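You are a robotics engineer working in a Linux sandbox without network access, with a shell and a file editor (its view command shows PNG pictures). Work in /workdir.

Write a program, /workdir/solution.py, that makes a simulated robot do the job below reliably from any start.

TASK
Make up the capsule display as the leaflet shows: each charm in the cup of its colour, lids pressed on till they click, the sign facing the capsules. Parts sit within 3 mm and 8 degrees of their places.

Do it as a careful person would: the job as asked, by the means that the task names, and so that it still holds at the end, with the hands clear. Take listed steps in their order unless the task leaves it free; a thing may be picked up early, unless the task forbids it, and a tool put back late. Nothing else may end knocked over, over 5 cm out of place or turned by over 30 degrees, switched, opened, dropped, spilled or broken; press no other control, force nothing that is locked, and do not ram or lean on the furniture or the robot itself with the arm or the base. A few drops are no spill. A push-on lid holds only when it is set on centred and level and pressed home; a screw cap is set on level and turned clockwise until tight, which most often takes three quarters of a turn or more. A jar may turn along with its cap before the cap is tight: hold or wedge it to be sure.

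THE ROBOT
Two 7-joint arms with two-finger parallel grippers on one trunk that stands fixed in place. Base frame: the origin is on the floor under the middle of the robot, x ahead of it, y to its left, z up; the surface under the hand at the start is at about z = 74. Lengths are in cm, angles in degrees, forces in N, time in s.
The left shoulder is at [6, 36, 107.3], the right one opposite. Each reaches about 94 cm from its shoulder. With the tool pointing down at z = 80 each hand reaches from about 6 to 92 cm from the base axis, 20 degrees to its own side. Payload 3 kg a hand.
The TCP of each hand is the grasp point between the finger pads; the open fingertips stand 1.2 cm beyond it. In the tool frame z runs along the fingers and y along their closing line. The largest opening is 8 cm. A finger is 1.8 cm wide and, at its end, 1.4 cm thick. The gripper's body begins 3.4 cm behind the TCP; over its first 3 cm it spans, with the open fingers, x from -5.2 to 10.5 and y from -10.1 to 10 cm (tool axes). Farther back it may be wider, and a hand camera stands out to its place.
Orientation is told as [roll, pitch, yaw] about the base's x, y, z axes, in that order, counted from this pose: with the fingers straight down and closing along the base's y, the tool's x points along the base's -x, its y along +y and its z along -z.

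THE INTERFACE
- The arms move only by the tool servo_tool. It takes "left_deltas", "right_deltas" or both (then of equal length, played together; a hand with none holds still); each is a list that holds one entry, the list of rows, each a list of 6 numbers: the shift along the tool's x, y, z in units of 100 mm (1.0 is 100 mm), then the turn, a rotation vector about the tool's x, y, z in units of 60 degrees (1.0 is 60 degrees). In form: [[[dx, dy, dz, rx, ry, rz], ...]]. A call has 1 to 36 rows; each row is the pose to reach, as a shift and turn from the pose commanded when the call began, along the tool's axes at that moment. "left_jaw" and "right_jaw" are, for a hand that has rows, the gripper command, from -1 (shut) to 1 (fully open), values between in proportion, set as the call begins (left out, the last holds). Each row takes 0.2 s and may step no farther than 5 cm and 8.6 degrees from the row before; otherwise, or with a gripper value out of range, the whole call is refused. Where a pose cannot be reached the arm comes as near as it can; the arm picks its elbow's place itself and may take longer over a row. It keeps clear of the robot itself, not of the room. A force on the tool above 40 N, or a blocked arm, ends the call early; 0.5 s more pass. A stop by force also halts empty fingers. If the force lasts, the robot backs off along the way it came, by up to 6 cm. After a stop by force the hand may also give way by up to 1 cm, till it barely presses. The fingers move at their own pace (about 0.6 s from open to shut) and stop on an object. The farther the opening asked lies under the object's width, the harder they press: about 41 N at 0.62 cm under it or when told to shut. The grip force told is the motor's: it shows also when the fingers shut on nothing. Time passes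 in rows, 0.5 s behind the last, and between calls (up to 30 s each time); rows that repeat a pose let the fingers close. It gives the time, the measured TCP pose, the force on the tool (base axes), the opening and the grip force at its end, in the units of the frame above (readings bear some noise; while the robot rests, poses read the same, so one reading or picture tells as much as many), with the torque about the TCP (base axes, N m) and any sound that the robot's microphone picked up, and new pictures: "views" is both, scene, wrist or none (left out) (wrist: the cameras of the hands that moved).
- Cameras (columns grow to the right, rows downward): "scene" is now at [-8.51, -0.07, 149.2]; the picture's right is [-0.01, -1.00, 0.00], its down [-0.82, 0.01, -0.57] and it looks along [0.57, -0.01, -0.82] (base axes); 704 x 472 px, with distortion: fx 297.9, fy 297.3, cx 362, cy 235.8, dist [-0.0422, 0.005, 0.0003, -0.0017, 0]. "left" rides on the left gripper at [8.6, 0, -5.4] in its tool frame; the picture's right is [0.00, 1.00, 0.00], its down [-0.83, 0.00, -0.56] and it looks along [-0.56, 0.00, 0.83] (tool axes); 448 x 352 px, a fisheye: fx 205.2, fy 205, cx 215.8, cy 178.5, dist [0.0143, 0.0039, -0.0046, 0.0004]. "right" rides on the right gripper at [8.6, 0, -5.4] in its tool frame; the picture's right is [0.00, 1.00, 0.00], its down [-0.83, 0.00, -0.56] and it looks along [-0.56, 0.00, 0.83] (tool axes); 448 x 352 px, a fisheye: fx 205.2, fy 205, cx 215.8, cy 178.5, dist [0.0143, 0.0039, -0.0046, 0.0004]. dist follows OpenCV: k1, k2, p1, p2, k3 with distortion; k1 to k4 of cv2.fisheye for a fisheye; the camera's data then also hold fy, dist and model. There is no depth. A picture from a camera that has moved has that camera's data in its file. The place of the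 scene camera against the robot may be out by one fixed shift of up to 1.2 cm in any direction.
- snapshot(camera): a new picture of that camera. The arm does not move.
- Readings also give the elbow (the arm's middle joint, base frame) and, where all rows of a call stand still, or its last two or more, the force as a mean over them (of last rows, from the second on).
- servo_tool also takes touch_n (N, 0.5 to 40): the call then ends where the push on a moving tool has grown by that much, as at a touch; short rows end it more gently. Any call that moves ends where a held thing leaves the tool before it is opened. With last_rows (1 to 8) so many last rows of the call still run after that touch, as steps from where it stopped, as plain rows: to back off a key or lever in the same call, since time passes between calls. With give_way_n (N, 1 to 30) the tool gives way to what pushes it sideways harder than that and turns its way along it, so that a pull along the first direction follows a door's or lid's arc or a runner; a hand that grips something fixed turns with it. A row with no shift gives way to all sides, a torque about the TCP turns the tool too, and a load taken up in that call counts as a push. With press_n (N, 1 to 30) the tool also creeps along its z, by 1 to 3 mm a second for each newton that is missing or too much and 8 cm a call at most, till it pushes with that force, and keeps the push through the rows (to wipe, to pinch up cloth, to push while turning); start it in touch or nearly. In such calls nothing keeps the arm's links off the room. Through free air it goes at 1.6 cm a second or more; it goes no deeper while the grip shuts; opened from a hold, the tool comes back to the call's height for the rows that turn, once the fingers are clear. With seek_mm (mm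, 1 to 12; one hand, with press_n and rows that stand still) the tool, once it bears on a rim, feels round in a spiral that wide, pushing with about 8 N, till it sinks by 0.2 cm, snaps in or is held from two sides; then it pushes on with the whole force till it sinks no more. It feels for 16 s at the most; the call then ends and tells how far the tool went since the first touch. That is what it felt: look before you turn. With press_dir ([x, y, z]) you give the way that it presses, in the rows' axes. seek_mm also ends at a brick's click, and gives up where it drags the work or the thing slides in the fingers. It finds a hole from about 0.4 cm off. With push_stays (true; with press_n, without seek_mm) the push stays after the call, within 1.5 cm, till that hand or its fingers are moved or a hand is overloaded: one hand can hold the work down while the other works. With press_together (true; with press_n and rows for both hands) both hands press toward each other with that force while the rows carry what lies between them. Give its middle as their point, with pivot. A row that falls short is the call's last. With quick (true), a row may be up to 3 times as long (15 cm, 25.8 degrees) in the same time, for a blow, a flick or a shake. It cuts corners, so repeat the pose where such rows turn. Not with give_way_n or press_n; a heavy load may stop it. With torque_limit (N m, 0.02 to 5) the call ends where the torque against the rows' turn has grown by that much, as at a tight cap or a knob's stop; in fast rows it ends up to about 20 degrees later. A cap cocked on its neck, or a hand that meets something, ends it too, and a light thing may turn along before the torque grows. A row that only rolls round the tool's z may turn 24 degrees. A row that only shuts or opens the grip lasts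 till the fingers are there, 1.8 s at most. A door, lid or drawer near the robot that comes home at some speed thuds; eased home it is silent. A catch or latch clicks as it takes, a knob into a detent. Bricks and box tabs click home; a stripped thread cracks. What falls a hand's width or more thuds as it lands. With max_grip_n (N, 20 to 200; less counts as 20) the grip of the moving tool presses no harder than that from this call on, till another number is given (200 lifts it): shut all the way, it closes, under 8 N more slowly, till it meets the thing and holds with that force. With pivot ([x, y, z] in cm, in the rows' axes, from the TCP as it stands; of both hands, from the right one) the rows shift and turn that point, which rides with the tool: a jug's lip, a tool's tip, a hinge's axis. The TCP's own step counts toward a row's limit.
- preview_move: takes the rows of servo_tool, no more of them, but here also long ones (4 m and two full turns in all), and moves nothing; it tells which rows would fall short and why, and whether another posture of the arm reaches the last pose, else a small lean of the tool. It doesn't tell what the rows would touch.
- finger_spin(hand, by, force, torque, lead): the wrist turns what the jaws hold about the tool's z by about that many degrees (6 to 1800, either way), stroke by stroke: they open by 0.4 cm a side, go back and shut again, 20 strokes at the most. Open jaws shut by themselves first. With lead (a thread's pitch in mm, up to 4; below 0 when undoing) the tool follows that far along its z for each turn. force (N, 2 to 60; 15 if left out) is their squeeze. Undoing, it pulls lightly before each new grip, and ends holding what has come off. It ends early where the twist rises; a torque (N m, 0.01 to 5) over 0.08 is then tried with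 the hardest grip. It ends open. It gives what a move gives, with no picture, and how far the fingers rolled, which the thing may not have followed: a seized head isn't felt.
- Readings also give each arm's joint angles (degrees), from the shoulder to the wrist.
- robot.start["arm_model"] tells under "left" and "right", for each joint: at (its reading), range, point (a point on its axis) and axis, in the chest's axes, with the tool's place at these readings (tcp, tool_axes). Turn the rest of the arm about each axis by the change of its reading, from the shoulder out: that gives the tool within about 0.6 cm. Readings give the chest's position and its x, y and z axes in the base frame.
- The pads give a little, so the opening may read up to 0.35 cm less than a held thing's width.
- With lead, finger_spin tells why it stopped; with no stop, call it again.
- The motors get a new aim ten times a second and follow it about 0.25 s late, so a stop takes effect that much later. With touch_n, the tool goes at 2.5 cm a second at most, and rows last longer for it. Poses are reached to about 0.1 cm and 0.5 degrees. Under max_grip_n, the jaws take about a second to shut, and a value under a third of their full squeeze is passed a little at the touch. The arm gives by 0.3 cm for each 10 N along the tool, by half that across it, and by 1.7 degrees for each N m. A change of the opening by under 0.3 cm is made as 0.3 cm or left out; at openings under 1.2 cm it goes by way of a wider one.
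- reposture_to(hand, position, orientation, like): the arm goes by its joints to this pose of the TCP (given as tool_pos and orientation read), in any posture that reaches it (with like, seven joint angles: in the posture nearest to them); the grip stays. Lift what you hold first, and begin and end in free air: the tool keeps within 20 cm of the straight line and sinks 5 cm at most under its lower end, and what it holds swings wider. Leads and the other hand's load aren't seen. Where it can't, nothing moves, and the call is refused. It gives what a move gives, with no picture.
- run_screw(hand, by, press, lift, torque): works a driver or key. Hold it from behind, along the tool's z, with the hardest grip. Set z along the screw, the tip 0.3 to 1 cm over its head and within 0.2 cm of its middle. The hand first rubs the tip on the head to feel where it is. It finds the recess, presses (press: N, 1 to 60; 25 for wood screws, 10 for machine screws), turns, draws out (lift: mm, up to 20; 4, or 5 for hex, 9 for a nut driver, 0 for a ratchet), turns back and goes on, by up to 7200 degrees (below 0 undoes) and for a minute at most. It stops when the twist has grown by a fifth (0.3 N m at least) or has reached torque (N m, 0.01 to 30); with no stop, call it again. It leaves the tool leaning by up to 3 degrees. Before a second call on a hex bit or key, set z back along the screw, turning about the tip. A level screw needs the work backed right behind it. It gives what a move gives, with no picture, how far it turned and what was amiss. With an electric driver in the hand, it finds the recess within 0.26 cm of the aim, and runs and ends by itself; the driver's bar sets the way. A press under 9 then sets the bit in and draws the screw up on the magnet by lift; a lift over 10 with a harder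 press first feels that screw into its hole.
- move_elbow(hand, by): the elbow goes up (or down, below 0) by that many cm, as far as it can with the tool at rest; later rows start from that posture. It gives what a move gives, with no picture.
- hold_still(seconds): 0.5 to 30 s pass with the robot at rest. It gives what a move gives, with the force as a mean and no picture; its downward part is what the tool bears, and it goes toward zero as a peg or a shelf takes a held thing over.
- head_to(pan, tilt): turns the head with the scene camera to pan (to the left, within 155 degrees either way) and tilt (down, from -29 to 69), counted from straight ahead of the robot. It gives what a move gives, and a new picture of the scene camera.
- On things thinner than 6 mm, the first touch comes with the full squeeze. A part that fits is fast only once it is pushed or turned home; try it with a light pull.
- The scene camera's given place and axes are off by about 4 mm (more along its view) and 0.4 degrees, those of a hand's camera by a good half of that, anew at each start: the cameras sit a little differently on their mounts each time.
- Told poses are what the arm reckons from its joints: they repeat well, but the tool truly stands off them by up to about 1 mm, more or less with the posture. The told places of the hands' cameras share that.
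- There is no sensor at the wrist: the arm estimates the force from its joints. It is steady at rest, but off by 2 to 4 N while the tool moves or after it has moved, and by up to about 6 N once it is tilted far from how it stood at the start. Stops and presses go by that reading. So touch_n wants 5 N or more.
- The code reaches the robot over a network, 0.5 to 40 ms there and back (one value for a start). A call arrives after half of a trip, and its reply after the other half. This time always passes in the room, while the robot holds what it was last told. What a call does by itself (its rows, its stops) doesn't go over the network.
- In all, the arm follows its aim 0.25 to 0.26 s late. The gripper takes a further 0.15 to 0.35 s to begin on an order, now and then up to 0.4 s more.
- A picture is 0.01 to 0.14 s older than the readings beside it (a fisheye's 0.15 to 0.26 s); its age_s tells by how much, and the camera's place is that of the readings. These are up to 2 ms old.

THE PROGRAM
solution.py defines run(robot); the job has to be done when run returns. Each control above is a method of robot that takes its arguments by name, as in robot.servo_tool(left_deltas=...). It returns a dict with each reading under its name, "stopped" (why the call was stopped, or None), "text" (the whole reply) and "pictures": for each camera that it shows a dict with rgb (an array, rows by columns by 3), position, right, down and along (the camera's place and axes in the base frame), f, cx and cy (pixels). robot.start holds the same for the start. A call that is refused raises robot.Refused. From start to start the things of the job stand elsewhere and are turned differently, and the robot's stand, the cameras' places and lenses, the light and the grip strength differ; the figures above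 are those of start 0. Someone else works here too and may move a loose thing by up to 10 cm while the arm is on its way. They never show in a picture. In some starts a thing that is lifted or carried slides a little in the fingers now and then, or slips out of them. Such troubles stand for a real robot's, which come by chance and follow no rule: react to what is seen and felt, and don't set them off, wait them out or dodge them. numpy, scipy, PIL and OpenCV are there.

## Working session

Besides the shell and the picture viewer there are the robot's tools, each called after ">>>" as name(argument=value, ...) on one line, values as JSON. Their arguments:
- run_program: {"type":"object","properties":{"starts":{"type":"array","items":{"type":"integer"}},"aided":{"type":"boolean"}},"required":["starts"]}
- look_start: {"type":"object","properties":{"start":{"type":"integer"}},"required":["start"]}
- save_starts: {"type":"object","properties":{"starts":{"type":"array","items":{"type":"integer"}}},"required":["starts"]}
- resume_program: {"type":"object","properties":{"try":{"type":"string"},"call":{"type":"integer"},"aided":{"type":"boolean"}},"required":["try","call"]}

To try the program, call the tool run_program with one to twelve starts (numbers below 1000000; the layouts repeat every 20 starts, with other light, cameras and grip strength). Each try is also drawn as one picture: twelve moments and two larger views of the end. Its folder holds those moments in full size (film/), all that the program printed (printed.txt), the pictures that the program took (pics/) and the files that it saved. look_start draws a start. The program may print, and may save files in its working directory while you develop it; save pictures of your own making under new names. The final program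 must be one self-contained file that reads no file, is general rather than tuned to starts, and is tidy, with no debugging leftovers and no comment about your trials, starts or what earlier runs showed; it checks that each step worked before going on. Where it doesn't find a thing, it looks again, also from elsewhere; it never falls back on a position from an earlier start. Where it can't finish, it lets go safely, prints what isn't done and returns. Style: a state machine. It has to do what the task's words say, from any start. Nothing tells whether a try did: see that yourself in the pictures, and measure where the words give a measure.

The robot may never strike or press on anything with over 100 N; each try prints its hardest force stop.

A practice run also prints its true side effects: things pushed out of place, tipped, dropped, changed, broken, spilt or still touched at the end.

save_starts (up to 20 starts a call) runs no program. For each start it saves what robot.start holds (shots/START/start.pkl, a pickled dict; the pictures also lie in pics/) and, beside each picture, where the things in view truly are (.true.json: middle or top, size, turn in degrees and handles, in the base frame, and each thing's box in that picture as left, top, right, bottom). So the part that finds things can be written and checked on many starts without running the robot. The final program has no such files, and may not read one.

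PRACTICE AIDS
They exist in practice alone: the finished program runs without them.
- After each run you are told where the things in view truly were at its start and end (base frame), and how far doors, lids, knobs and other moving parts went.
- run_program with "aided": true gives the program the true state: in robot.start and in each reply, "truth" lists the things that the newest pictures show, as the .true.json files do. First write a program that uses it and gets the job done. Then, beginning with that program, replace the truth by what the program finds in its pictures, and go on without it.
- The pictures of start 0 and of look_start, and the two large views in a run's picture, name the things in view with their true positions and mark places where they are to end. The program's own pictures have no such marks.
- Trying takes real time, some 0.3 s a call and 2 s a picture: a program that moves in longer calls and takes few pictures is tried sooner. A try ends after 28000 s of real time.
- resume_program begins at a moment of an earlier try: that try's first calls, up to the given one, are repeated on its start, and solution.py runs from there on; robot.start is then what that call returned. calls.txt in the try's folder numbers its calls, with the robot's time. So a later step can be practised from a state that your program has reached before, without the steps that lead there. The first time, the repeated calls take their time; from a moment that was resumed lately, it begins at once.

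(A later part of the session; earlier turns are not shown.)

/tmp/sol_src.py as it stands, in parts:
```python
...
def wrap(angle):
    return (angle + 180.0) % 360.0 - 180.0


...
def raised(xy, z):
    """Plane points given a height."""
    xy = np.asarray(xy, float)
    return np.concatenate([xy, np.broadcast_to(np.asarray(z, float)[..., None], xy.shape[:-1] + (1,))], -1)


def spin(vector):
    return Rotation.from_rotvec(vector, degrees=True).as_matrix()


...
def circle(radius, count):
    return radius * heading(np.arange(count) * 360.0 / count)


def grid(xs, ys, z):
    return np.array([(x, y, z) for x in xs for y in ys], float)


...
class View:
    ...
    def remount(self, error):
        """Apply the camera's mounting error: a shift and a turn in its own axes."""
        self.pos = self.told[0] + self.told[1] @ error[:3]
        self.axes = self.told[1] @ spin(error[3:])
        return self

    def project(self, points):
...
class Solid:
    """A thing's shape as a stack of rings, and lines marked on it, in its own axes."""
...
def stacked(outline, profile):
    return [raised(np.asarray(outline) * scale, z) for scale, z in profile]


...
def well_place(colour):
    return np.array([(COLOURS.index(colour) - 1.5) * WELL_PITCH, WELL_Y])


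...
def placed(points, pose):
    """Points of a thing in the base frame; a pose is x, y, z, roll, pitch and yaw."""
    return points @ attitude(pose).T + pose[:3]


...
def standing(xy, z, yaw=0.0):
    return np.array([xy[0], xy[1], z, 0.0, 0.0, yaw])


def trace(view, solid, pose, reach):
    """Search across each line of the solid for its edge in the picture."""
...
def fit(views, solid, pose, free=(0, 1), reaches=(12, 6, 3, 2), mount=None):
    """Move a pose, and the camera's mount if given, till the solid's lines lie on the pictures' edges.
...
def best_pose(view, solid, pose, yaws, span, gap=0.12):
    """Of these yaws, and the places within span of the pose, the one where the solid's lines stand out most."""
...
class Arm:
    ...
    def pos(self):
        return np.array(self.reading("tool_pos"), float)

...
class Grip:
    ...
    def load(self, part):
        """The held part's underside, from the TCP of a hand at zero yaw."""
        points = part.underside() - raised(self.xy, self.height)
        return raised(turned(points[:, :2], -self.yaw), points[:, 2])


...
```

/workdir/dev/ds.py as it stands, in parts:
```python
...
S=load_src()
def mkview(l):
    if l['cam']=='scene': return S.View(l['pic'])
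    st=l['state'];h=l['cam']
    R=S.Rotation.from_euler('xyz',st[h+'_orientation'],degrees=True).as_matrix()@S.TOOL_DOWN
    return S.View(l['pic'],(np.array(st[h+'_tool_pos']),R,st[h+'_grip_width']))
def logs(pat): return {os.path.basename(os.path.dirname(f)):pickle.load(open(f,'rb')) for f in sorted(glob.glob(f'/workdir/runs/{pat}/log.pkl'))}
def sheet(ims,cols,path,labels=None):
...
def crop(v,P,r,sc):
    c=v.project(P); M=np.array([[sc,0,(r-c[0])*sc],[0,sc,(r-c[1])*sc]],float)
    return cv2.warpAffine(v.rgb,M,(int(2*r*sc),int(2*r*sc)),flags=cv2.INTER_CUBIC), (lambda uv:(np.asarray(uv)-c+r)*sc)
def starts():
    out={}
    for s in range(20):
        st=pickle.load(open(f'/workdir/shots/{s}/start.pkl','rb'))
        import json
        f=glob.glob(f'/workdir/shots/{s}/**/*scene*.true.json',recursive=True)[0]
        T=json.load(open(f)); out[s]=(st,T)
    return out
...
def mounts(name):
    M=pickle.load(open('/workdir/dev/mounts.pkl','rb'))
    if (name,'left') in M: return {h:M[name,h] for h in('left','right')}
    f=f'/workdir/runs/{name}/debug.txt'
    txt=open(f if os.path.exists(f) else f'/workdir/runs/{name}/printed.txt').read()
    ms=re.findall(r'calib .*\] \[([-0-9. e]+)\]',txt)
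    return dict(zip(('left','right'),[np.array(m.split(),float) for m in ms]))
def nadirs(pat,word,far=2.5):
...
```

View /workdir/v/lid.png

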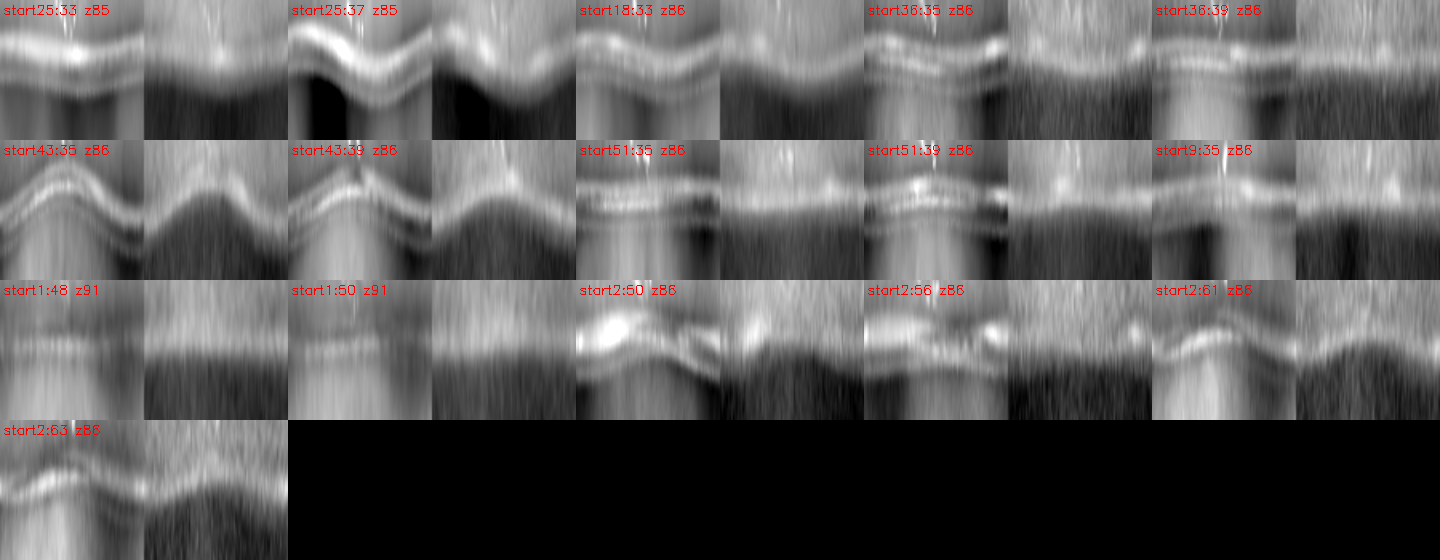

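```bash
cd /workdir/dev; cat > t_lid.py <<'E'
from ds import *
np.set_printoptions(precision=2,suppress=True)
D=nadirs('00[789]_*','lid'); print(len(D))
R=S.Solid(S.stacked(S.circle(1.0, 60), S.LID_PROFILE), None, [(S.raised(S.circle(2.31, 60), 0.6), "clear")])
for n,v,t in D:
    c=np.array(t['centre'][:2]); p0=S.standing(c+[0.3,-0.3],74)
    p1,q1=S.fit([v],S.LID,p0,(0,1),(14,6,3,2))
    p2,q2=S.fit([v],R,p0,(0,1),(14,6,3,2))
    p3,q3=S.fit([v],S.LID_RING,S.best_pose(v,S.LID_RING,p1,[0.],0.36),(0,1),(3,2))
    e=S.trace(v,R,p2,3); uv=v.project(S.placed(e[:,:3],p2)); d=e[:,5]-(uv*e[:,3:5]).sum(1)
    print(n,f'z{v.pos[2]:.0f}',v.pos[:2]-c,p1[:2]-c,round(q1,2),p2[:2]-c,round(q2,2),p3[:2]-c,round(q3,2),'d',np.round(np.median(d),2),np.round(d.std(),2),'top',np.median(e[:,7]).round(1))
E
python t_lid.py
```

```text
32
start25:33 z85 [ 0.04 -0.23] [-0.16 -0.09] 0.83 [-0.05 -0.03] 0.78 [-0.07 -0.01] 0.83 d -0.57 0.4 top 2.6
start25:35 z91 [0.33 0.34] [-0.19 -0.01] 0.98 [-0.2   0.04] 0.48 [-0.17  0.1 ] 0.85 d 0.91 0.47 top 3.7
start25:37 z85 [ 0.14 -0.18] [-0.16  0.01] 0.78 [-0.12 -0.06] 0.53 [-0.17 -0.12] 0.67 d -0.2 1.42 top 2.8
start25:39 z85 [ 0.11 -0.21] [-0.22 -0.2 ] 0.75 [-0.13 -0.14] 0.98 [-0.15 -0.14] 0.97 d -0.28 0.5 top 2.5
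start18:33 z86 [-0.01  0.09] [-0.04 -0.15] 0.57 [-0.08 -0.07] 1.0 [-0.08 -0.09] 0.98 d 0.13 0.18 top 2.7
start36:33 z86 [-0.05  0.23] [-0.06 -0.07] 0.53 [-0.09  0.03] 0.88 [-0.09  0.03] 1.0 d -0.11 0.74 top 3.5
start36:35 z86 [-0.1  0.2] [ 0.05 -0.07] 0.65 [-0.06 -0.04] 0.83 [-0.06 -0.05] 1.0 d -0.27 0.61 top 3.2
start36:37 z86 [0.02 0.23] [ 0.05 -0.1 ] 0.55 [-0.02 -0.  ] 0.9 [-0.02 -0.03] 1.0 d -0.06 0.5 top 3.2
start36:39 z86 [-0.02  0.21] [ 0.04 -0.13] 0.62 [ 0.   -0.03] 0.87 [-0.   -0.05] 0.98 d -0.11 0.44 top 3.3
start43:33 z86 [0.17 0.32] [ 0.3  -0.03] 0.6 [ 0.22 -0.  ] 0.77 [ 0.27 -0.04] 1.0 d 0.47 0.47 top 3.6
start43:35 z86 [0.17 0.26] [ 0.28 -0.09] 0.62 [ 0.2  -0.06] 0.77 [ 0.22 -0.1 ] 1.0 d 0.57 0.39 top 3.6
start43:37 z86 [0.26 0.21] [ 0.22 -0.09] 0.48 [ 0.16 -0.02] 0.82 [ 0.19 -0.07] 0.97 d 0.44 0.4 top 3.7
start43:39 z86 [0.26 0.23] [ 0.22 -0.07] 0.55 [ 0.16 -0.01] 0.92 [ 0.17 -0.06] 0.93 d 0.31 0.33 top 3.6
start51:33 z92 [1.48 0.97] [-0.02  0.1 ] 0.9 [-0.02  0.13] 0.87 [-0.01  0.16] 0.8 d 0.57 0.3 top 4.1
start51:35 z86 [0.14 0.06] [ 0.1  -0.03] 0.57 [-0.    0.03] 0.9 [-0.02  0.02] 1.0 d -0.35 0.28 top 3.4
start51:37 z86 [0.02 0.02] [ 0.1  -0.07] 0.62 [-0.   -0.04] 0.92 [ 0.   -0.05] 1.0 d -0.09 0.44 top 3.6
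start51:39 z86 [ 0.08 -0.01] [ 0.15 -0.03] 0.6 [0.03 0.01] 0.93 [ 0.05 -0.01] 1.0 d -0.17 0.38 top 3.7
start64:39 z86 [0.05 0.05] [ 0.08 -0.07] 0.68 [-0.01 -0.01] 0.63 [-0.01 -0.03] 1.0 d 0.66 1.47 top 4.1
start9:35 z86 [-0.11  0.28] [0.12 0.01] 0.57 [0.02 0.01] 0.85 [ 0.03 -0.03] 0.83 d 0.08 0.56 top 3.5
start1:37 z84 [ 0.09 -0.82] [ 0.21 -0.05] 0.7 [0.08 0.02] 0.85 [0.11 0.02] 0.88 d -0.11 0.62 top 3.1
start1:48 z91 [-0.39 -0.24] [ 0.02 -0.04] 0.87 [ 0.   -0.01] 0.92 [-0.11  0.05] 0.37 d 0.51 0.3 top 4.0
start1:49 z91 [-0.49 -0.24] [ 0.04 -0.11] 0.87 [ 0.02 -0.07] 0.9 [-0.08 -0.  ] 0.45 d 0.46 0.29 top 4.2
start1:50 z91 [ 0.13 -0.02] [0.05 0.01] 0.8 [0.02 0.03] 0.9 [-0.07  0.17] 0.38 d 0.52 0.29 top 3.7
start2:49 z91 [-1.07 -0.1 ] [ 0.13 -0.05] 0.88 [ 0.07 -0.01] 0.7 [ 0.02 -0.04] 0.67 d 0.44 0.59 top 3.8
start2:50 z86 [-0.45 -0.98] [ 0.16 -0.06] 0.72 [ 0.06 -0.03] 0.87 [ 0.08 -0.03] 0.63 d -0.07 0.74 top 3.2
start2:55 z91 [-0.66 -1.4 ] [0.01 0.02] 0.75 [-0.05 -0.01] 0.67 [-0.05 -0.03] 0.87 d 0.55 0.77 top 3.5
start2:56 z86 [-0.83 -0.76] [ 0.01 -0.05] 0.47 [-0.06 -0.04] 0.62 [ 0.02 -0.02] 0.83 d 0.48 0.83 top 3.1
start2:60 z91 [-0.56 -0.61] [ 0.11 -0.03] 0.85 [ 0.04 -0.06] 0.58 [ 0.03 -0.09] 0.82 d 0.52 0.81 top 3.7
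start2:61 z86 [-0.34  0.75] [ 0.17 -0.03] 0.53 [0.1  0.01] 0.88 [0.1  0.11] 0.38 d 0.37 0.51 top 3.5
start2:62 z91 [-0.4   0.73] [ 0.09 -0.02] 0.88 [0.07 0.01] 0.72 [0.02 0.08] 0.53 d 0.71 0.49 top 3.8
start2:63 z86 [-0.4   0.94] [ 0.1  -0.03] 0.48 [0.09 0.03] 0.78 [0.08 0.1 ] 0.33 d 0.54 0.54 top 3.5
start2:64 z91 [-0.44  0.91] [ 0.07 -0.01] 0.83 [0.06 0.03] 0.77 [0.03 0.11] 0.47 d 0.56 0.41 top 3.7
```

```bash
cd /workdir/dev; python - <<'E'
import pickle,numpy as np
np.set_printoptions(precision=0,suppress=True,linewidth=200)
st,calls=pickle.load(open('../runs/009_start2/calls.pkl','rb'))
am=st['arm_model']['left']
for k in am: print(k, np.round(np.array(am[k],float),2).tolist())
last={}
for i,(n,k,r) in enumerate(calls):
    if n!='servo_tool': continue
    h='left' if 'left_deltas' in k else 'right'
    j=np.array(r[h+'_joint angles'])
    if h not in last or np.abs(j-last[h]).max()>25:
        print(i,h[0],np.array(r[h+'_tool_pos']),np.array(r[h+'_orientation'][2]),j,np.array(r[h+'_elbow'])); last[h]=j
print(calls[5][2]['text'])
E
```

```text
at [1.07, -2.85, -0.3, 123.42, -0.01, 59.42, 0.68]
range [[-164.0, 164.0], [-99.0, 99.0], [-164.0, 164.0], [6.0, 174.0], [-164.0, 164.0], [-33.0, 179.0], [-209.0, 119.0]]
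point [[6.0, 36.0, 0.0], [6.0, 36.0, 0.0], [4.43, 36.03, 31.56], [12.67, 35.92, 31.97], [49.92, 35.41, 19.55], [49.92, 35.41, 19.55], [58.73, 35.29, 8.85]]
axis [[0.0, 0.0, -1.0], [0.02, 1.0, 0.0], [0.05, -0.0, -1.0], [0.01, 1.0, -0.0], [-0.86, 0.01, 0.51], [0.01, 1.0, -0.0], [-0.0, 0.0, 1.0]]
slides [0.0, 0.0, 0.0, 0.0, 0.0, 0.0, 0.0]
tcp [58.73, 35.29, -1.15]
tool_axes [[-1.0, 0.0, -0.0], [0.0, 1.0, -0.0], [0.0, -0.0, -1.0]]
0 l [ 38.  53. 104.] 0.0 [-13. -32. -15. 154.  -9.  58. -21.] [ -4.  36. 138.]
1 r [ 38. -53. 104.] 0.1 [ -9. -33. -18. 154. -12.  58. -18.] [ -5. -37. 138.]
3 l [60. 18. 92.] 2.2 [ 11.  15.   8. 123.  -3.  41.  23.] [ 22.  32. 136.]
7 l [50.  2. 86.] -177.7 [  -6.   30.   44.  123.  -33.   39. -117.] [ 27.  33. 132.]
11 l [ 38.  53. 104.] -0.1 [-70. -40.  40. 153.  28.  63. -51.] [  6.  20. 136.]
12 r [61.  2. 92.] 2.1 [ 27.  30.   9. 100.  -6.  50.  37.] [ 26. -24. 130.]
14 r [60. 18. 86.] 2.1 [39. 55.  9. 67. -9. 59. 47.] [ 29. -16. 119.]
16 r [50. 18. 86.] -178.1 [  19.   49.   40.   90.  -37.   54. -111.] [ 31. -22. 123.]
18 r [50.  2. 86.] -178.1 [  -2.   33.   44.  118.  -35.   42. -119.] [ 28. -31. 130.]
20 r [ 38. -53. 104.] -0.1 [-60. -36.  30. 153.  20.  60. -44.] [  3. -23. 137.]
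21 l [40. 42. 86.] -0.1 [-78. -16.  77. 163.  38.  26. -37.] [ 12.  28. 138.]
23 l [39. 46. 81.] 30.0 [-127.  -14.  122.  161.   47.   16.  -20.] [ 19.  31. 137.]
29 l [33. 42. 77.] 30.0 [-128.  -21.  138.  164.   89.   14.  -48.] [ 21.  26. 135.]
31 l [61. 17. 80.] 35.3 [-116.  -44.  135.  117.   49.   41.   23.] [ 22.  15. 126.]
38 l [46. 17. 86.] 32.1 [-84. -18. 115. 147.  35.  30.  33.] [ 12.  22. 136.]
40 l [44.  6. 80.] -60.0 [-102.  -24.  146.  139.   34.   25.  -46.] [ 15.  18. 133.]
54 l [35. 14. 86.] -57.9 [-33.  -9.  76. 161.  23.  23. -37.] [  8.  28. 139.]
56 l [37. 15. 80.] -40.2 [-84. -18. 129. 156.  47.  19. -40.] [ 11.  21. 136.]
62 l [31. 20. 77.] -40.1 [-87. -22. 140. 161.  81.  14. -66.] [ 10.  18. 134.]
64 l [57. 13. 80.] -58.0 [-107.  -42.  132.  121.   52.   39.  -68.] [ 19.  14. 127.]
70 l [47. 28. 86.] -58.2 [-87. -19. 105. 151.  39.  30. -75.] [ 13.  23. 136.]
72 l [46. 41. 81.] 59.8 [-106.  -40.  111.  148.   71.   40.    4.] [ 20.  16. 130.]
80 l [57. 20. 80.] 61.9 [-100.  -51.  119.  125.   66.   48.   37.] [ 18.  10. 124.]
86 l [42. 27. 86.] 61.9 [-66. -35.  92. 156.  62.  41.  33.] [  6.  16. 133.]
88 l [ 38.  53. 104.] 0.0 [-64. -37.  34. 153.  23.  61. -47.] [  4.  22. 137.]
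89 r [45. 23. 81.] 26.2 [-90. -60. 135.  84.  48.  56.   6.] [ 12.  -6. 118.]
97 r [58. -0. 81.] 91.6 [-108.  -45.  141.  107.   40.   43.  -82.] [ 19. -12. 125.]
105 r [ 38. -53. 104.] -0.1 [-67. -39.  37. 153.  25.  62. -49.] [  5. -20. 136.]
106 l [64. 29. 86.] -0.1 [-39.  34.  46. 119. -37.  42.  31.] [ 27.  45. 130.]
108 l [62. 35. 80.] 42.5 [-34.  33.  34. 124. -34.  33.  67.] [ 28.  45. 130.]
116 l [57.  7. 81.] -51.9 [-19.  46.  49. 114. -52.  44.  10.] [ 33.  39. 125.]
128 l [38.  5. 78.] -98.0 [-23.  40.  57. 140. -68.  35.  -8.] [ 31.  39. 129.]
134 l [57. 14. 81.] -177.7 [ -38.   54.   62.  120.  -66.   52. -113.] [ 32.  47. 123.]
142 l [31. 28. 86.] -178.0 [ -38.  -67.   86.  174.   84.   68. -209.] [-12.  12. 120.]
144 l [39. 21. 81.] -76.0 [ -58.  -68.  102.  154.   91.   66. -106.] [ -3.   6. 117.]
166 l [56. 20. 81.] 1.9 [-88. -77. 103. 124.  86.  72. -28.] [ 13.   4. 113.]
174 l [48. -1. 86.] 2.1 [-66. -75.  98. 120.  81.  76.  -2.] [  1.   4. 114.]
176 l [ 38.  53. 104.] -0.2 [-92. -59.  57. 150.  47.  78. -67.] [ 14.  12. 128.]
177 r [44.  6. 81.] 60.0 [ 13.  34.  33. 121. -34.  34.  11.] [ 28. -26. 129.]
195 r [61.  7. 83.] 61.9 [ 12.  48.  31.  90. -30.  50.  -7.] [ 33. -26. 123.]
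197 r [30. 20. 86.] 61.6 [ 31.  35.  37. 112. -31.  43.  25.] [ 23. -20. 129.]
199 r [ 45. -12.  86.] 61.9 [-11.  12.  41. 145. -18.  27. -17.] [ 20. -33. 137.]
201 r [ 38. -53. 104.] -0.2 [-45. -33.  16. 154.  10.  58. -36.] [  0. -27. 138.]
202 l [ 46. -12.  81.] 49.9 [-68. -84. 101. 103.  86.  77.  59.] [  2.   4. 109.]
224 l [ 38. -17.  80.] -59.9 [-60. -75. 107. 106.  79.  70. -42.] [ -2.   5. 113.]
234 l [ 38.  53. 104.] 0.2 [-86. -52.  53. 151.  42.  72. -62.] [ 11.  14. 131.]
time: 17.1
left_tool_pos: [60.53, 2.1, 85.63]
left_orientation: [0.1, 0.1, 2.4]
left_force: [-0.8, -0.2, 0.2]
left_mean force: [-0.57, -0.68, -0.13]
left_torque: [0.15, -0.07, 0.08]
left_grip_width: 8.01
left_finger_force: 0.0
left_joint angles: [23.3, 32.6, 9.2, 106.2, -7.4, 42.0, 39.0]
left_elbow: [27.4, 25.28, 129.49]
right_tool_pos: [38.01, -52.96, 104.0]
right_orientation: [-0.2, 0.0, 0.0]
right_force: [1.2, 1.3, 2.2]
right_mean force: [1.22, 1.08, 2.04]
right_torque: [-0.14, 0.09, -0.05]
right_grip_width: 8.01
right_finger_force: 0.0
right_joint angles: [-8.9, -32.8, -18.4, 153.8, -11.8, 58.1, -18.3]
right_elbow: [-4.82, -36.88, 138.1]
left joints allow a turn about the tool's z of: [280.0, -110.0]
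chest position: [-0.0, 0.0, 107.29]
chest axes: [[1.0, 0.0, 0.0], [0.0, 1.0, 0.0], [0.0, 0.0, 1.0]]
head pan, tilt: [4.9, 54.0]
```

```bash
cd /workdir/dev; cat > t_aim.py <<'E'
from ds import *
np.set_printoptions(precision=2,suppress=True,linewidth=200)
st,calls=pickle.load(open(sys.argv[1]+'/calls.pkl','rb'))
R=S.Rotation
def pose(r,h): return np.array(r[h+'_tool_pos']),R.from_euler('xyz',r[h+'_orientation'],degrees=True).as_matrix()@S.TOOL_DOWN
aim={h:pose(st,h) for h in S.HANDS}
a,b=int(sys.argv[2]),int(sys.argv[3])
for i,(n,k,r) in enumerate(calls):
    if n!='servo_tool': continue
    h='left' if 'left_deltas' in k else 'right'
    rows=np.array(k[h+'_deltas'][0]); p,A=aim[h]
    aim[h]=p+A@rows[-1,:3]*10,A@S.spin(rows[-1,3:]*60)
    q,B=pose(r,h)
    if a<=i<b: print(i,h[0],len(rows),'mv',aim[h][0]-p,'err',q-aim[h][0],R.from_matrix(B@aim[h][1].T).as_rotvec(degrees=True),'F',np.array(r[h+'_force']),{x:y for x,y in k.items() if 'delta' not in x and 'jaw' not in x},r['stopped'])
    if r['stopped'] or np.linalg.norm(q-aim[h][0])>0.5: aim[h]=q,B
E
python t_aim.py ../runs/009_start2 177 226
```

```text
177 r 26 mv [  6.02  58.84 -23.5 ] err [0.1  0.05 0.14] [-0.05 -0.09 -0.  ] F [-1.1  0.   1.4] {} None
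179 r 8 mv [-3.74 -6.57 -1.1 ] err [0.09 0.09 0.13] [-0.05 -0.09 -0.  ] F [ 0.5 -0.3  1.6] {} None
181 r 4 mv [0. 0. 0.] err [0.09 0.09 0.12] [-0.05 -0.09 -0.  ] F [ 0.6 -0.3  1.5] {} None
182 r 1 mv [0. 0. 0.] err [0.09 0.09 0.12] [-0.05 -0.09 -0.  ] F [ 0.6 -0.3  1.5] {} None
183 r 9 mv [ 0.    0.   -3.95] err [0.15 0.08 0.14] [-0.05 -0.09 -0.  ] F [0.3 0.3 2.2] {'touch_n': 7.0} None
184 r 8 mv [0. 0. 0.] err [0.15 0.08 0.15] [-0.05 -0.09 -0.  ] F [0.4 0.3 2.3] {'max_grip_n': 30.0} None
185 r 18 mv [17.17  0.49  4.8 ] err [0.12 0.05 0.21] [ 0.26 -0.36 -0.14] F [-1.6  1.1  1.5] {} None
187 r 1 mv [-0.12  0.12 -0.2 ] err [0.15 0.01 0.17] [ 0.26 -0.36 -0.12] F [-0.1  0.6  1. ] {} None
188 r 6 mv [ 0.    0.   -1.35] err [0.1  0.05 0.56] [ 0.26 -0.36 -0.12] F [-0.1  0.4  1.7] {'touch_n': 6.0} stopped in row 6 (right hand): the force on the tool changed by as much as was asked; the commanded pose now lies on the row's line, as far along as the tool got
189 r 5 mv [0. 0. 0.] err [ 0.05  0.05 -0.04] [-0.05 -0.09 -0.  ] F [-0.1  0.6  7.6] {'press_n': 8} None
190 r 5 mv [0. 0. 0.] err [ 0.09  0.07 -0.07] [ 0.04 -0.14 -0.  ] F [-0.6  0.  13.7] {'press_n': 15} None
191 r 5 mv [0. 0. 0.] err [ 0.07  0.08 -0.17] [ 0.08 -0.27 -0.  ] F [-3.1 -1.6 22. ] {'press_n': 22} None
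192 r 5 mv [0. 0. 0.] err [ 0.1   0.12 -0.2 ] [ 0.17 -0.32  0.1 ] F [-6.2 -4.1 29.4] {'press_n': 30} None
193 r 5 mv [0. 0. 0.] err [ 0.06  0.09 -0.13] [ 0.17 -0.32  0.1 ] F [0.7 0.3 0.6] {} None
194 r 2 mv [0. 0. 3.] err [ 0.05  0.   -1.58] [0.09 0.18 0.1 ] F [-0.7 -1.1 -0.2] {} None
195 r 8 mv [3.42 6.66 2.32] err [-0.05 -0.04 -0.01] [-0.14 -0.04 -0.1 ] F [ 1.1 -1.6  1.2] {} None
197 r 17 mv [-30.83  13.67   2.6 ] err [ 0.    0.06 -0.07] [-0.09 -0.18 -0.4 ] F [ 0.2 -0.5  2.7] {} None
199 r 17 mv [ 15.1  -31.84   0.  ] err [-0.09  0.02  0.03] [-0.05 -0.09 -0.1 ] F [0.9 0.4 1.2] {} None
201 r 20 mv [ -7.17 -41.43  18.4 ] err [-0.24  0.05  0.13] [-0.3  0.  -0.2] F [0.6 0.9 0.4] {} None
202 l 28 mv [  8.44 -65.11 -23.5 ] err [-0.16 -0.02  0.12] [ 0.02 -0.28 -0.1 ] F [-0.4 -0.4  1.5] {} None
204 l 8 mv [-4.81 -5.81 -1.1 ] err [-0.16 -0.04  0.16] [ 0.02 -0.28 -0.1 ] F [-0.4 -1.1  0.8] {} None
206 l 4 mv [0. 0. 0.] err [-0.16 -0.04  0.16] [-0.05 -0.22 -0.1 ] F [-0.4 -1.1  0.8] {} None
207 l 1 mv [0. 0. 0.] err [-0.16 -0.04  0.16] [-0.05 -0.22 -0.1 ] F [-0.4 -1.1  0.8] {} None
208 l 9 mv [ 0.    0.   -3.95] err [-0.14 -0.08  0.13] [ 0.02 -0.28 -0.1 ] F [ 0.6 -0.1  0.3] {'touch_n': 7.0} None
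209 l 8 mv [0. 0. 0.] err [-0.12 -0.08  0.11] [-0.08  0.06 -0.2 ] F [-0.3  0.5 -0.4] {'max_grip_n': 30.0} None
210 l 29 mv [15.47 24.6   4.8 ] err [-0.07 -0.07  0.12] [ 0.05  0.09 -0.32] F [ 0.6 -0.9  0.7] {} None
212 l 1 mv [ 0.1 -0.1 -0.2] err [-0.07 -0.09  0.11] [ 0.05  0.09 -0.31] F [ 0.5 -1.5  1.2] {} None
213 l 6 mv [ 0.    0.   -1.35] err [-0.03 -0.12  0.5 ] [-0.04  0.14 -0.31] F [-1.   0.5  0.8] {'touch_n': 6.0} stopped in row 6 (left hand): the force on the tool changed by as much as was asked; the commanded pose now lies on the row's line, as far along as the tool got
214 l 5 mv [0. 0. 0.] err [ 0.04 -0.05 -0.04] [ 0.  -0.   0.1] F [-3.6  1.   8.8] {'press_n': 8} None
215 l 5 mv [0. 0. 0.] err [ 0.05 -0.05 -0.05] [-0.05 -0.09  0.  ] F [-3.9  0.4 13.5] {'press_n': 15} None
216 l 5 mv [0. 0. 0.] err [ 0.03 -0.05 -0.16] [ 0.  -0.   0.1] F [-6.3  2.  22.8] {'press_n': 22} None
217 l 5 mv [0. 0. 0.] err [ 0.05 -0.07 -0.17] [-0.05 -0.09  0.1 ] F [-8.4  0.8 30. ] {'press_n': 30} None
218 l 5 mv [0. 0. 0.] err [ 0.07 -0.07 -0.11] [0. 0. 0.] F [1.2 0.  0. ] {} None
219 l 2 mv [0. 0. 3.] err [-0.01  0.   -1.47] [0. 0. 0.] F [-0.4 -1.6 -0.6] {} None
220 l 8 mv [3.64 6.81 2.27] err [-0.01 -0.01 -0.01] [0.05 0.09 0.  ] F [ 0.7 -1.6  0.1] {} None
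222 l 15 mv [-21.92 -17.22   2.6 ] err [ 0.02 -0.05 -0.09] [ 0.08 -0.06  0.1 ] F [-0.1 -0.3  0.6] {} None
224 l 21 mv [ -0.84 -12.82  -5.1 ] err [ 0.04 -0.02 -0.06] [ 0.19 -0.12  0.1 ] F [ 0.3 -0.6 -0.7] {} None
```

```bash
cd /workdir/dev; python - <<'E'
from ds import *
for s,(st,T) in starts().items():
    T=T if isinstance(T,list) else T.get('things',T)
    out=[]
    for t in T:
        if any(w in t['name'] for w in('capsule cup','capsule lid','charm','capsule sign')):
            c=np.array(t['centre'][:2]); r=[np.linalg.norm(c-(6,y)) for y in(36,-36)]
            if not any(32<=x<=74 for x in r): out.append((t['name'],c.tolist(),np.round(r).tolist()))
        if 'block' in t['name']: b=t
    ends=S.placed(S.grid((-10.2,10.2),[-1.8],0),S.standing(b['centre'],74,b['yaw']))[:,:2]
    print(s,b['centre'][:2],b['yaw'],'wells r L',np.linalg.norm(ends-(6,36),axis=1).round(),'R',np.linalg.norm(ends-(6,-36),axis=1).round(),out)
E
```

```text
0 [53.0, 15.2] -90.0 wells r L [46. 55.] R [76. 61.] []
1 [48.4, 5.6] -91.0 wells r L [45. 57.] R [66. 51.] []
2 [55.2, 9.9] 92.0 wells r L [63. 53.] R [63. 76.] [('capsule cup', [32.6, 42.1], [27.0, 83.0])]
3 [69.3, -6.5] -77.0 wells r L [68. 83.] R [71. 67.] []
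4 [49.5, 1.0] -90.0 wells r L [49. 61.] R [63. 50.] [('capsule cup', [35.1, 34.7], [29.0, 76.0])]
5 [54.5, -4.2] -89.0 wells r L [55. 69.] R [63. 52.] [('capsule lid', [33.9, -33.1], [75.0, 28.0])]
6 [64.0, -10.6] 100.0 wells r L [83. 68.] R [64. 68.] []
7 [59.5, -9.0] -90.0 wells r L [62. 76.] R [64. 54.] []
8 [50.3, 0.9] -92.0 wells r L [50. 62.] R [64. 50.] []
9 [49.5, 6.0] -90.0 wells r L [46. 58.] R [67. 52.] []
10 [47.1, -1.8] 92.0 wells r L [65. 51.] R [50. 62.] [('capsule lid', [33.2, -36.6], [78.0, 27.0])]
11 [54.4, 11.0] 90.0 wells r L [61. 52.] R [62. 76.] [('bear charm', [33.1, 41.0], [28.0, 82.0])]
12 [60.3, -9.1] -90.0 wells r L [63. 76.] R [64. 55.] []
13 [53.4, -3.0] 91.0 wells r L [70. 57.] R [54. 65.] []
14 [57.0, 18.2] -79.0 wells r L [48. 58.] R [79. 67.] []
15 [50.9, 11.6] -93.0 wells r L [46. 55.] R [72. 57.] [('capsule cup', [31.8, 52.4], [31.0, 92.0])]
16 [56.7, 12.4] 89.0 wells r L [62. 54.] R [65. 79.] [('capsule cup', [33.8, 42.1], [28.0, 83.0])]
17 [56.3, 4.1] -94.0 wells r L [54. 64.] R [70. 56.] []
18 [64.3, -12.7] -22.0 wells r L [67. 86.] R [54. 69.] []
19 [62.0, -2.0] -89.0 wells r L [61. 73.] R [70. 59.] []
```

```bash
cd /workdir/dev; python - <<'E'
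import pickle
st,calls=pickle.load(open('../runs/009_start2/calls.pkl','rb'))
import re
def odd(t): return [l for l in t.split('\n') if not re.match(r'(time|left_|right_|chest|head pan)',l)]
for i in (188,189,191,192,193,194,219): print(i,calls[i][2]['right_tool_pos'],calls[i][2]['right_grip_width'],calls[i][2]['time'],odd(calls[i][2]['text']),[k for k in calls[i][2] if not re.match(r'(time|left_|right_|chest|head pan)',k)])
import glob,collections
C=collections.Counter()
for f in glob.glob('../runs/*/calls.pkl'):
    st,calls=pickle.load(open(f,'rb'))
    for c in calls:
        for l in odd(c[2].get('text','')): C[re.sub(r'-?[0-9.]+','#',l)[:260]]+=1
for k,v in C.most_common(): print(v,k)
E
```

```text
188 [57.43, -0.06, 79.26] 4.76 372.6 ["right joints allow a turn about the tool's z of: [180.0, -220.0]", "stopped in row 6 (right hand): the force on the tool changed by as much as was asked; the commanded pose now lies on the row's line, as far along as the tool got"] ['stopped', 'text', "right joints allow a turn about the tool's z of", 'stopped in row 6 (right hand)', 'truth']
189 [57.48, -0.01, 79.22] 4.76 374.1 ["right joints allow a turn about the tool's z of: [180.0, -220.0]"] ['stopped', 'text', "right joints allow a turn about the tool's z of", 'truth']
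191 [57.5, 0.02, 79.09] 4.76 377.1 ["right joints allow a turn about the tool's z of: [180.0, -220.0]", 'heard: snap'] ['stopped', 'text', "right joints allow a turn about the tool's z of", 'heard', 'truth']
192 [57.53, 0.06, 79.06] 4.76 378.6 ["right joints allow a turn about the tool's z of: [180.0, -220.0]"] ['stopped', 'text', "right joints allow a turn about the tool's z of", 'truth']
193 [57.49, 0.03, 79.13] 5.56 381.7 ["right joints allow a turn about the tool's z of: [180.0, -220.0]"] ['stopped', 'text', "right joints allow a turn about the tool's z of", 'truth']
194 [57.48, -0.06, 80.68] 5.56 382.6 ["right joints allow a turn about the tool's z of: [170.0, -220.0]"] ['stopped', 'text', "right joints allow a turn about the tool's z of", 'truth']
219 [37.79, -52.95, 104.12] 7.94 433.2 ["left joints allow a turn about the tool's z of: [260.0, -70.0]"] ['stopped', 'text', "left joints allow a turn about the tool's z of", 'truth']
471 left joints allow a turn about the tool's z of: [#, #]
443 taken
245 right joints allow a turn about the tool's z of: [#, #]
11 stopped in row # (left hand): the force on the tool changed by as much as was asked; the commanded pose now lies on the row's line, as far along as the tool got
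6 right hand out of reach, approached as far as the arm can: row # (row #: joint # at its end (# is at the shoulder); short by # cm and # degrees)
3 left hand out of reach, approached as far as the arm can: row # (row #: joint #, # at its end (# is at the shoulder); short by # cm and # degrees)
3 left hand out of reach, approached as far as the arm can: row # (row #: the arm would meet the robot's body; short by # cm and # degrees)
3 left hand out of reach, approached as far as the arm can: row # (row #: joint # at its end (# is at the shoulder); short by # cm and # degrees)
2 stopped in row # (right hand): the force on the tool changed by as much as was asked; the commanded pose now lies on the row's line, as far along as the tool got
2 heard: snap
2 right hand out of reach, approached as far as the arm can: row # (row #: the arm would meet the other arm; short by # cm and # degrees)
1 right hand out of reach, approached as far as the arm can: row # (row #: joint #, # at its end (# is at the shoulder); short by # cm and # degrees)
```

```bash
cd /workdir/dev; cat > t_in.py <<'E'
from ds import *
np.set_printoptions(precision=2,suppress=True)
ims=[];lab=[]
for name,log in logs('009_*').items():
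    M=mounts(name)
    for k,l in enumerate(log):
        if l['cam']!='scene' and l['tag'].split()[0] in('drop_charm','press_lid') and l['state'][l['cam']+'_grip_width']>7:
            v=mkview(l).remount(M[l['cam']]); col=l['tag'].split("'")[3]
            t=[t for t in l['truth'] if {'pink':'heart','yellow':'star','blue':'dice','green':'bear'}[col] in t['name']]
            b=[t for t in l['truth'] if 'block' in t['name']][0]
            w=S.placed(S.raised(S.well_place(col),0),S.standing(b['centre'],74,b['yaw']))
            im,f=crop(v,np.r_[w[:2],77],60,2.5)
            ims.append(im); lab.append(f'{name[4:]} {k} {col} '+(f"{np.array(t[0]['centre'][:2])-w[:2]} {S.wrap(t[0]['yaw']-b['yaw'])}" if t else ''))
print(len(ims)); sheet(ims[:15],5,'/workdir/v/in.png',lab)
E
python t_in.py
```

```text
12
```

View /workdir/v/in.png

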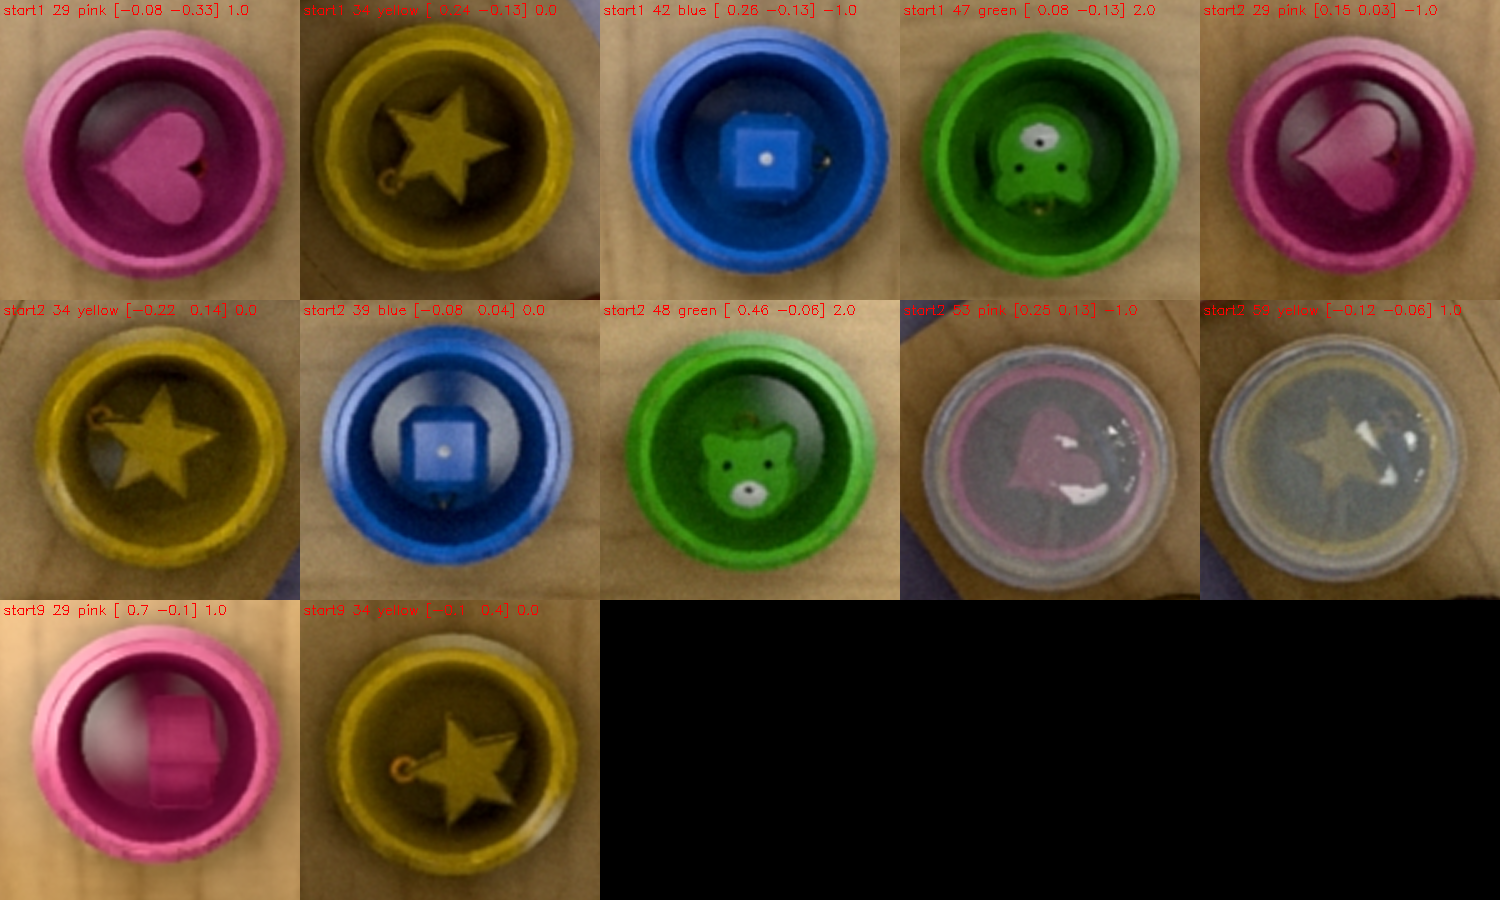

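```bash
cd /workdir/dev; cat > t_in.py <<'E'
from ds import *
np.set_printoptions(precision=2,suppress=True)
ims=[];lab=[]
for name,log in logs('009_*').items():
    M=mounts(name)
    for k,l in enumerate(log):
        if l['cam']!='scene' and l['tag'].split()[0] in('drop_charm',) and l['state'][l['cam']+'_grip_width']<7:
            v=mkview(l).remount(M[l['cam']]); col=l['tag'].split("'")[3]
            t=[t for t in l['truth'] if {'pink':'heart','yellow':'star','blue':'dice','green':'bear'}[col] in t['name']]
            im,f=crop(v,v.tool[0]+(0,0,-1),60,2.5)
            ims.append(im); lab.append(f'{name[9:]} '+(f"{(np.array(t[0]['centre'])-v.tool[0])@v.tool[1]} {t[0]['foot_top_z'][1]-t[0]['foot_top_z'][0]:.1f}" if t else ''))
            print(name,col,t[0] if t else None,l['state'][l['cam']+'_tool_pos'],l['state'][l['cam']+'_orientation'],l['state'][l['cam']+'_grip_width'])
print(len(ims)); sheet(ims[:15],5,'/workdir/v/in.png',lab)
E
python t_in.py | cut -c1-330
```

```text
009_start1 pink {'name': 'heart charm', 'centre': [46.7, 15.7, 79.4], 'size': [2.4, 2.2, 1.3], 'yaw': -91.0, 'tilt': 0, 'foot_top_z': [78.8, 80.1]} [46.72, 15.8, 80.67] [0.0, -0.1, -90.9] 2.11
009_start1 yellow {'name': 'star charm', 'centre': [46.8, 8.8, 79.4], 'size': [2.4, 2.3, 1.3], 'yaw': -91.0, 'tilt': 0, 'foot_top_z': [78.8, 80.1]} [46.67, 8.9, 80.64] [-0.2, -0.1, 52.7] 2.18
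009_start1 blue {'name': 'dice charm', 'centre': [46.6, 2.3, 79.7], 'size': [1.7, 1.7, 1.7], 'yaw': -91.0, 'tilt': 0, 'foot_top_z': [78.8, 80.6]} [46.58, 2.2, 80.99] [0.2, -0.1, -91.4] 1.66
009_start1 green {'name': 'bear charm', 'centre': [46.5, -4.8, 79.4], 'size': [2.0, 2.1, 1.3], 'yaw': -89.0, 'tilt': 1, 'foot_top_z': [78.8, 80.1]} [46.64, -4.73, 80.8] [-0.2, -0.2, -1.3] 1.9
009_start2 pink {'name': 'heart charm', 'centre': [57.6, -0.5, 79.5], 'size': [2.4, 2.2, 1.3], 'yaw': 91.0, 'tilt': 0, 'foot_top_z': [78.8, 80.1]} [57.6, -0.16, 80.86] [-0.2, 0.0, 91.6] 2.13
009_start2 yellow {'name': 'star charm', 'centre': [56.9, 6.8, 79.4], 'size': [2.4, 2.3, 1.3], 'yaw': 92.0, 'tilt': 0, 'foot_top_z': [78.8, 80.1]} [57.25, 6.83, 80.62] [-0.1, -0.1, -51.9] 2.17
009_start2 blue {'name': 'dice charm', 'centre': [56.9, 13.4, 79.4], 'size': [1.7, 1.7, 1.7], 'yaw': 92.0, 'tilt': 0, 'foot_top_z': [78.6, 80.3]} [56.97, 13.5, 80.85] [-0.1, 0.0, -177.7] 1.65
009_start2 green {'name': 'bear charm', 'centre': [56.5, 20.2, 79.4], 'size': [2.0, 2.1, 1.3], 'yaw': 92.0, 'tilt': 2, 'foot_top_z': [78.7, 80.1]} [56.44, 20.14, 80.69] [0.1, -0.2, 1.9] 1.85
009_start9 pink {'name': 'heart charm', 'centre': [47.6, 16.1, 79.5], 'size': [2.4, 2.2, 1.3], 'yaw': -90.0, 'tilt': 0, 'foot_top_z': [78.8, 80.1]} [47.64, 16.24, 80.76] [0.1, 0.3, -90.3] 2.11
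009_start9 yellow {'name': 'star charm', 'centre': [47.5, 9.7, 79.4], 'size': [2.4, 2.3, 1.3], 'yaw': -91.0, 'tilt': 0, 'foot_top_z': [78.8, 80.1]} [47.5, 9.4, 80.61] [0.0, 0.0, 89.4] 2.18
10
```

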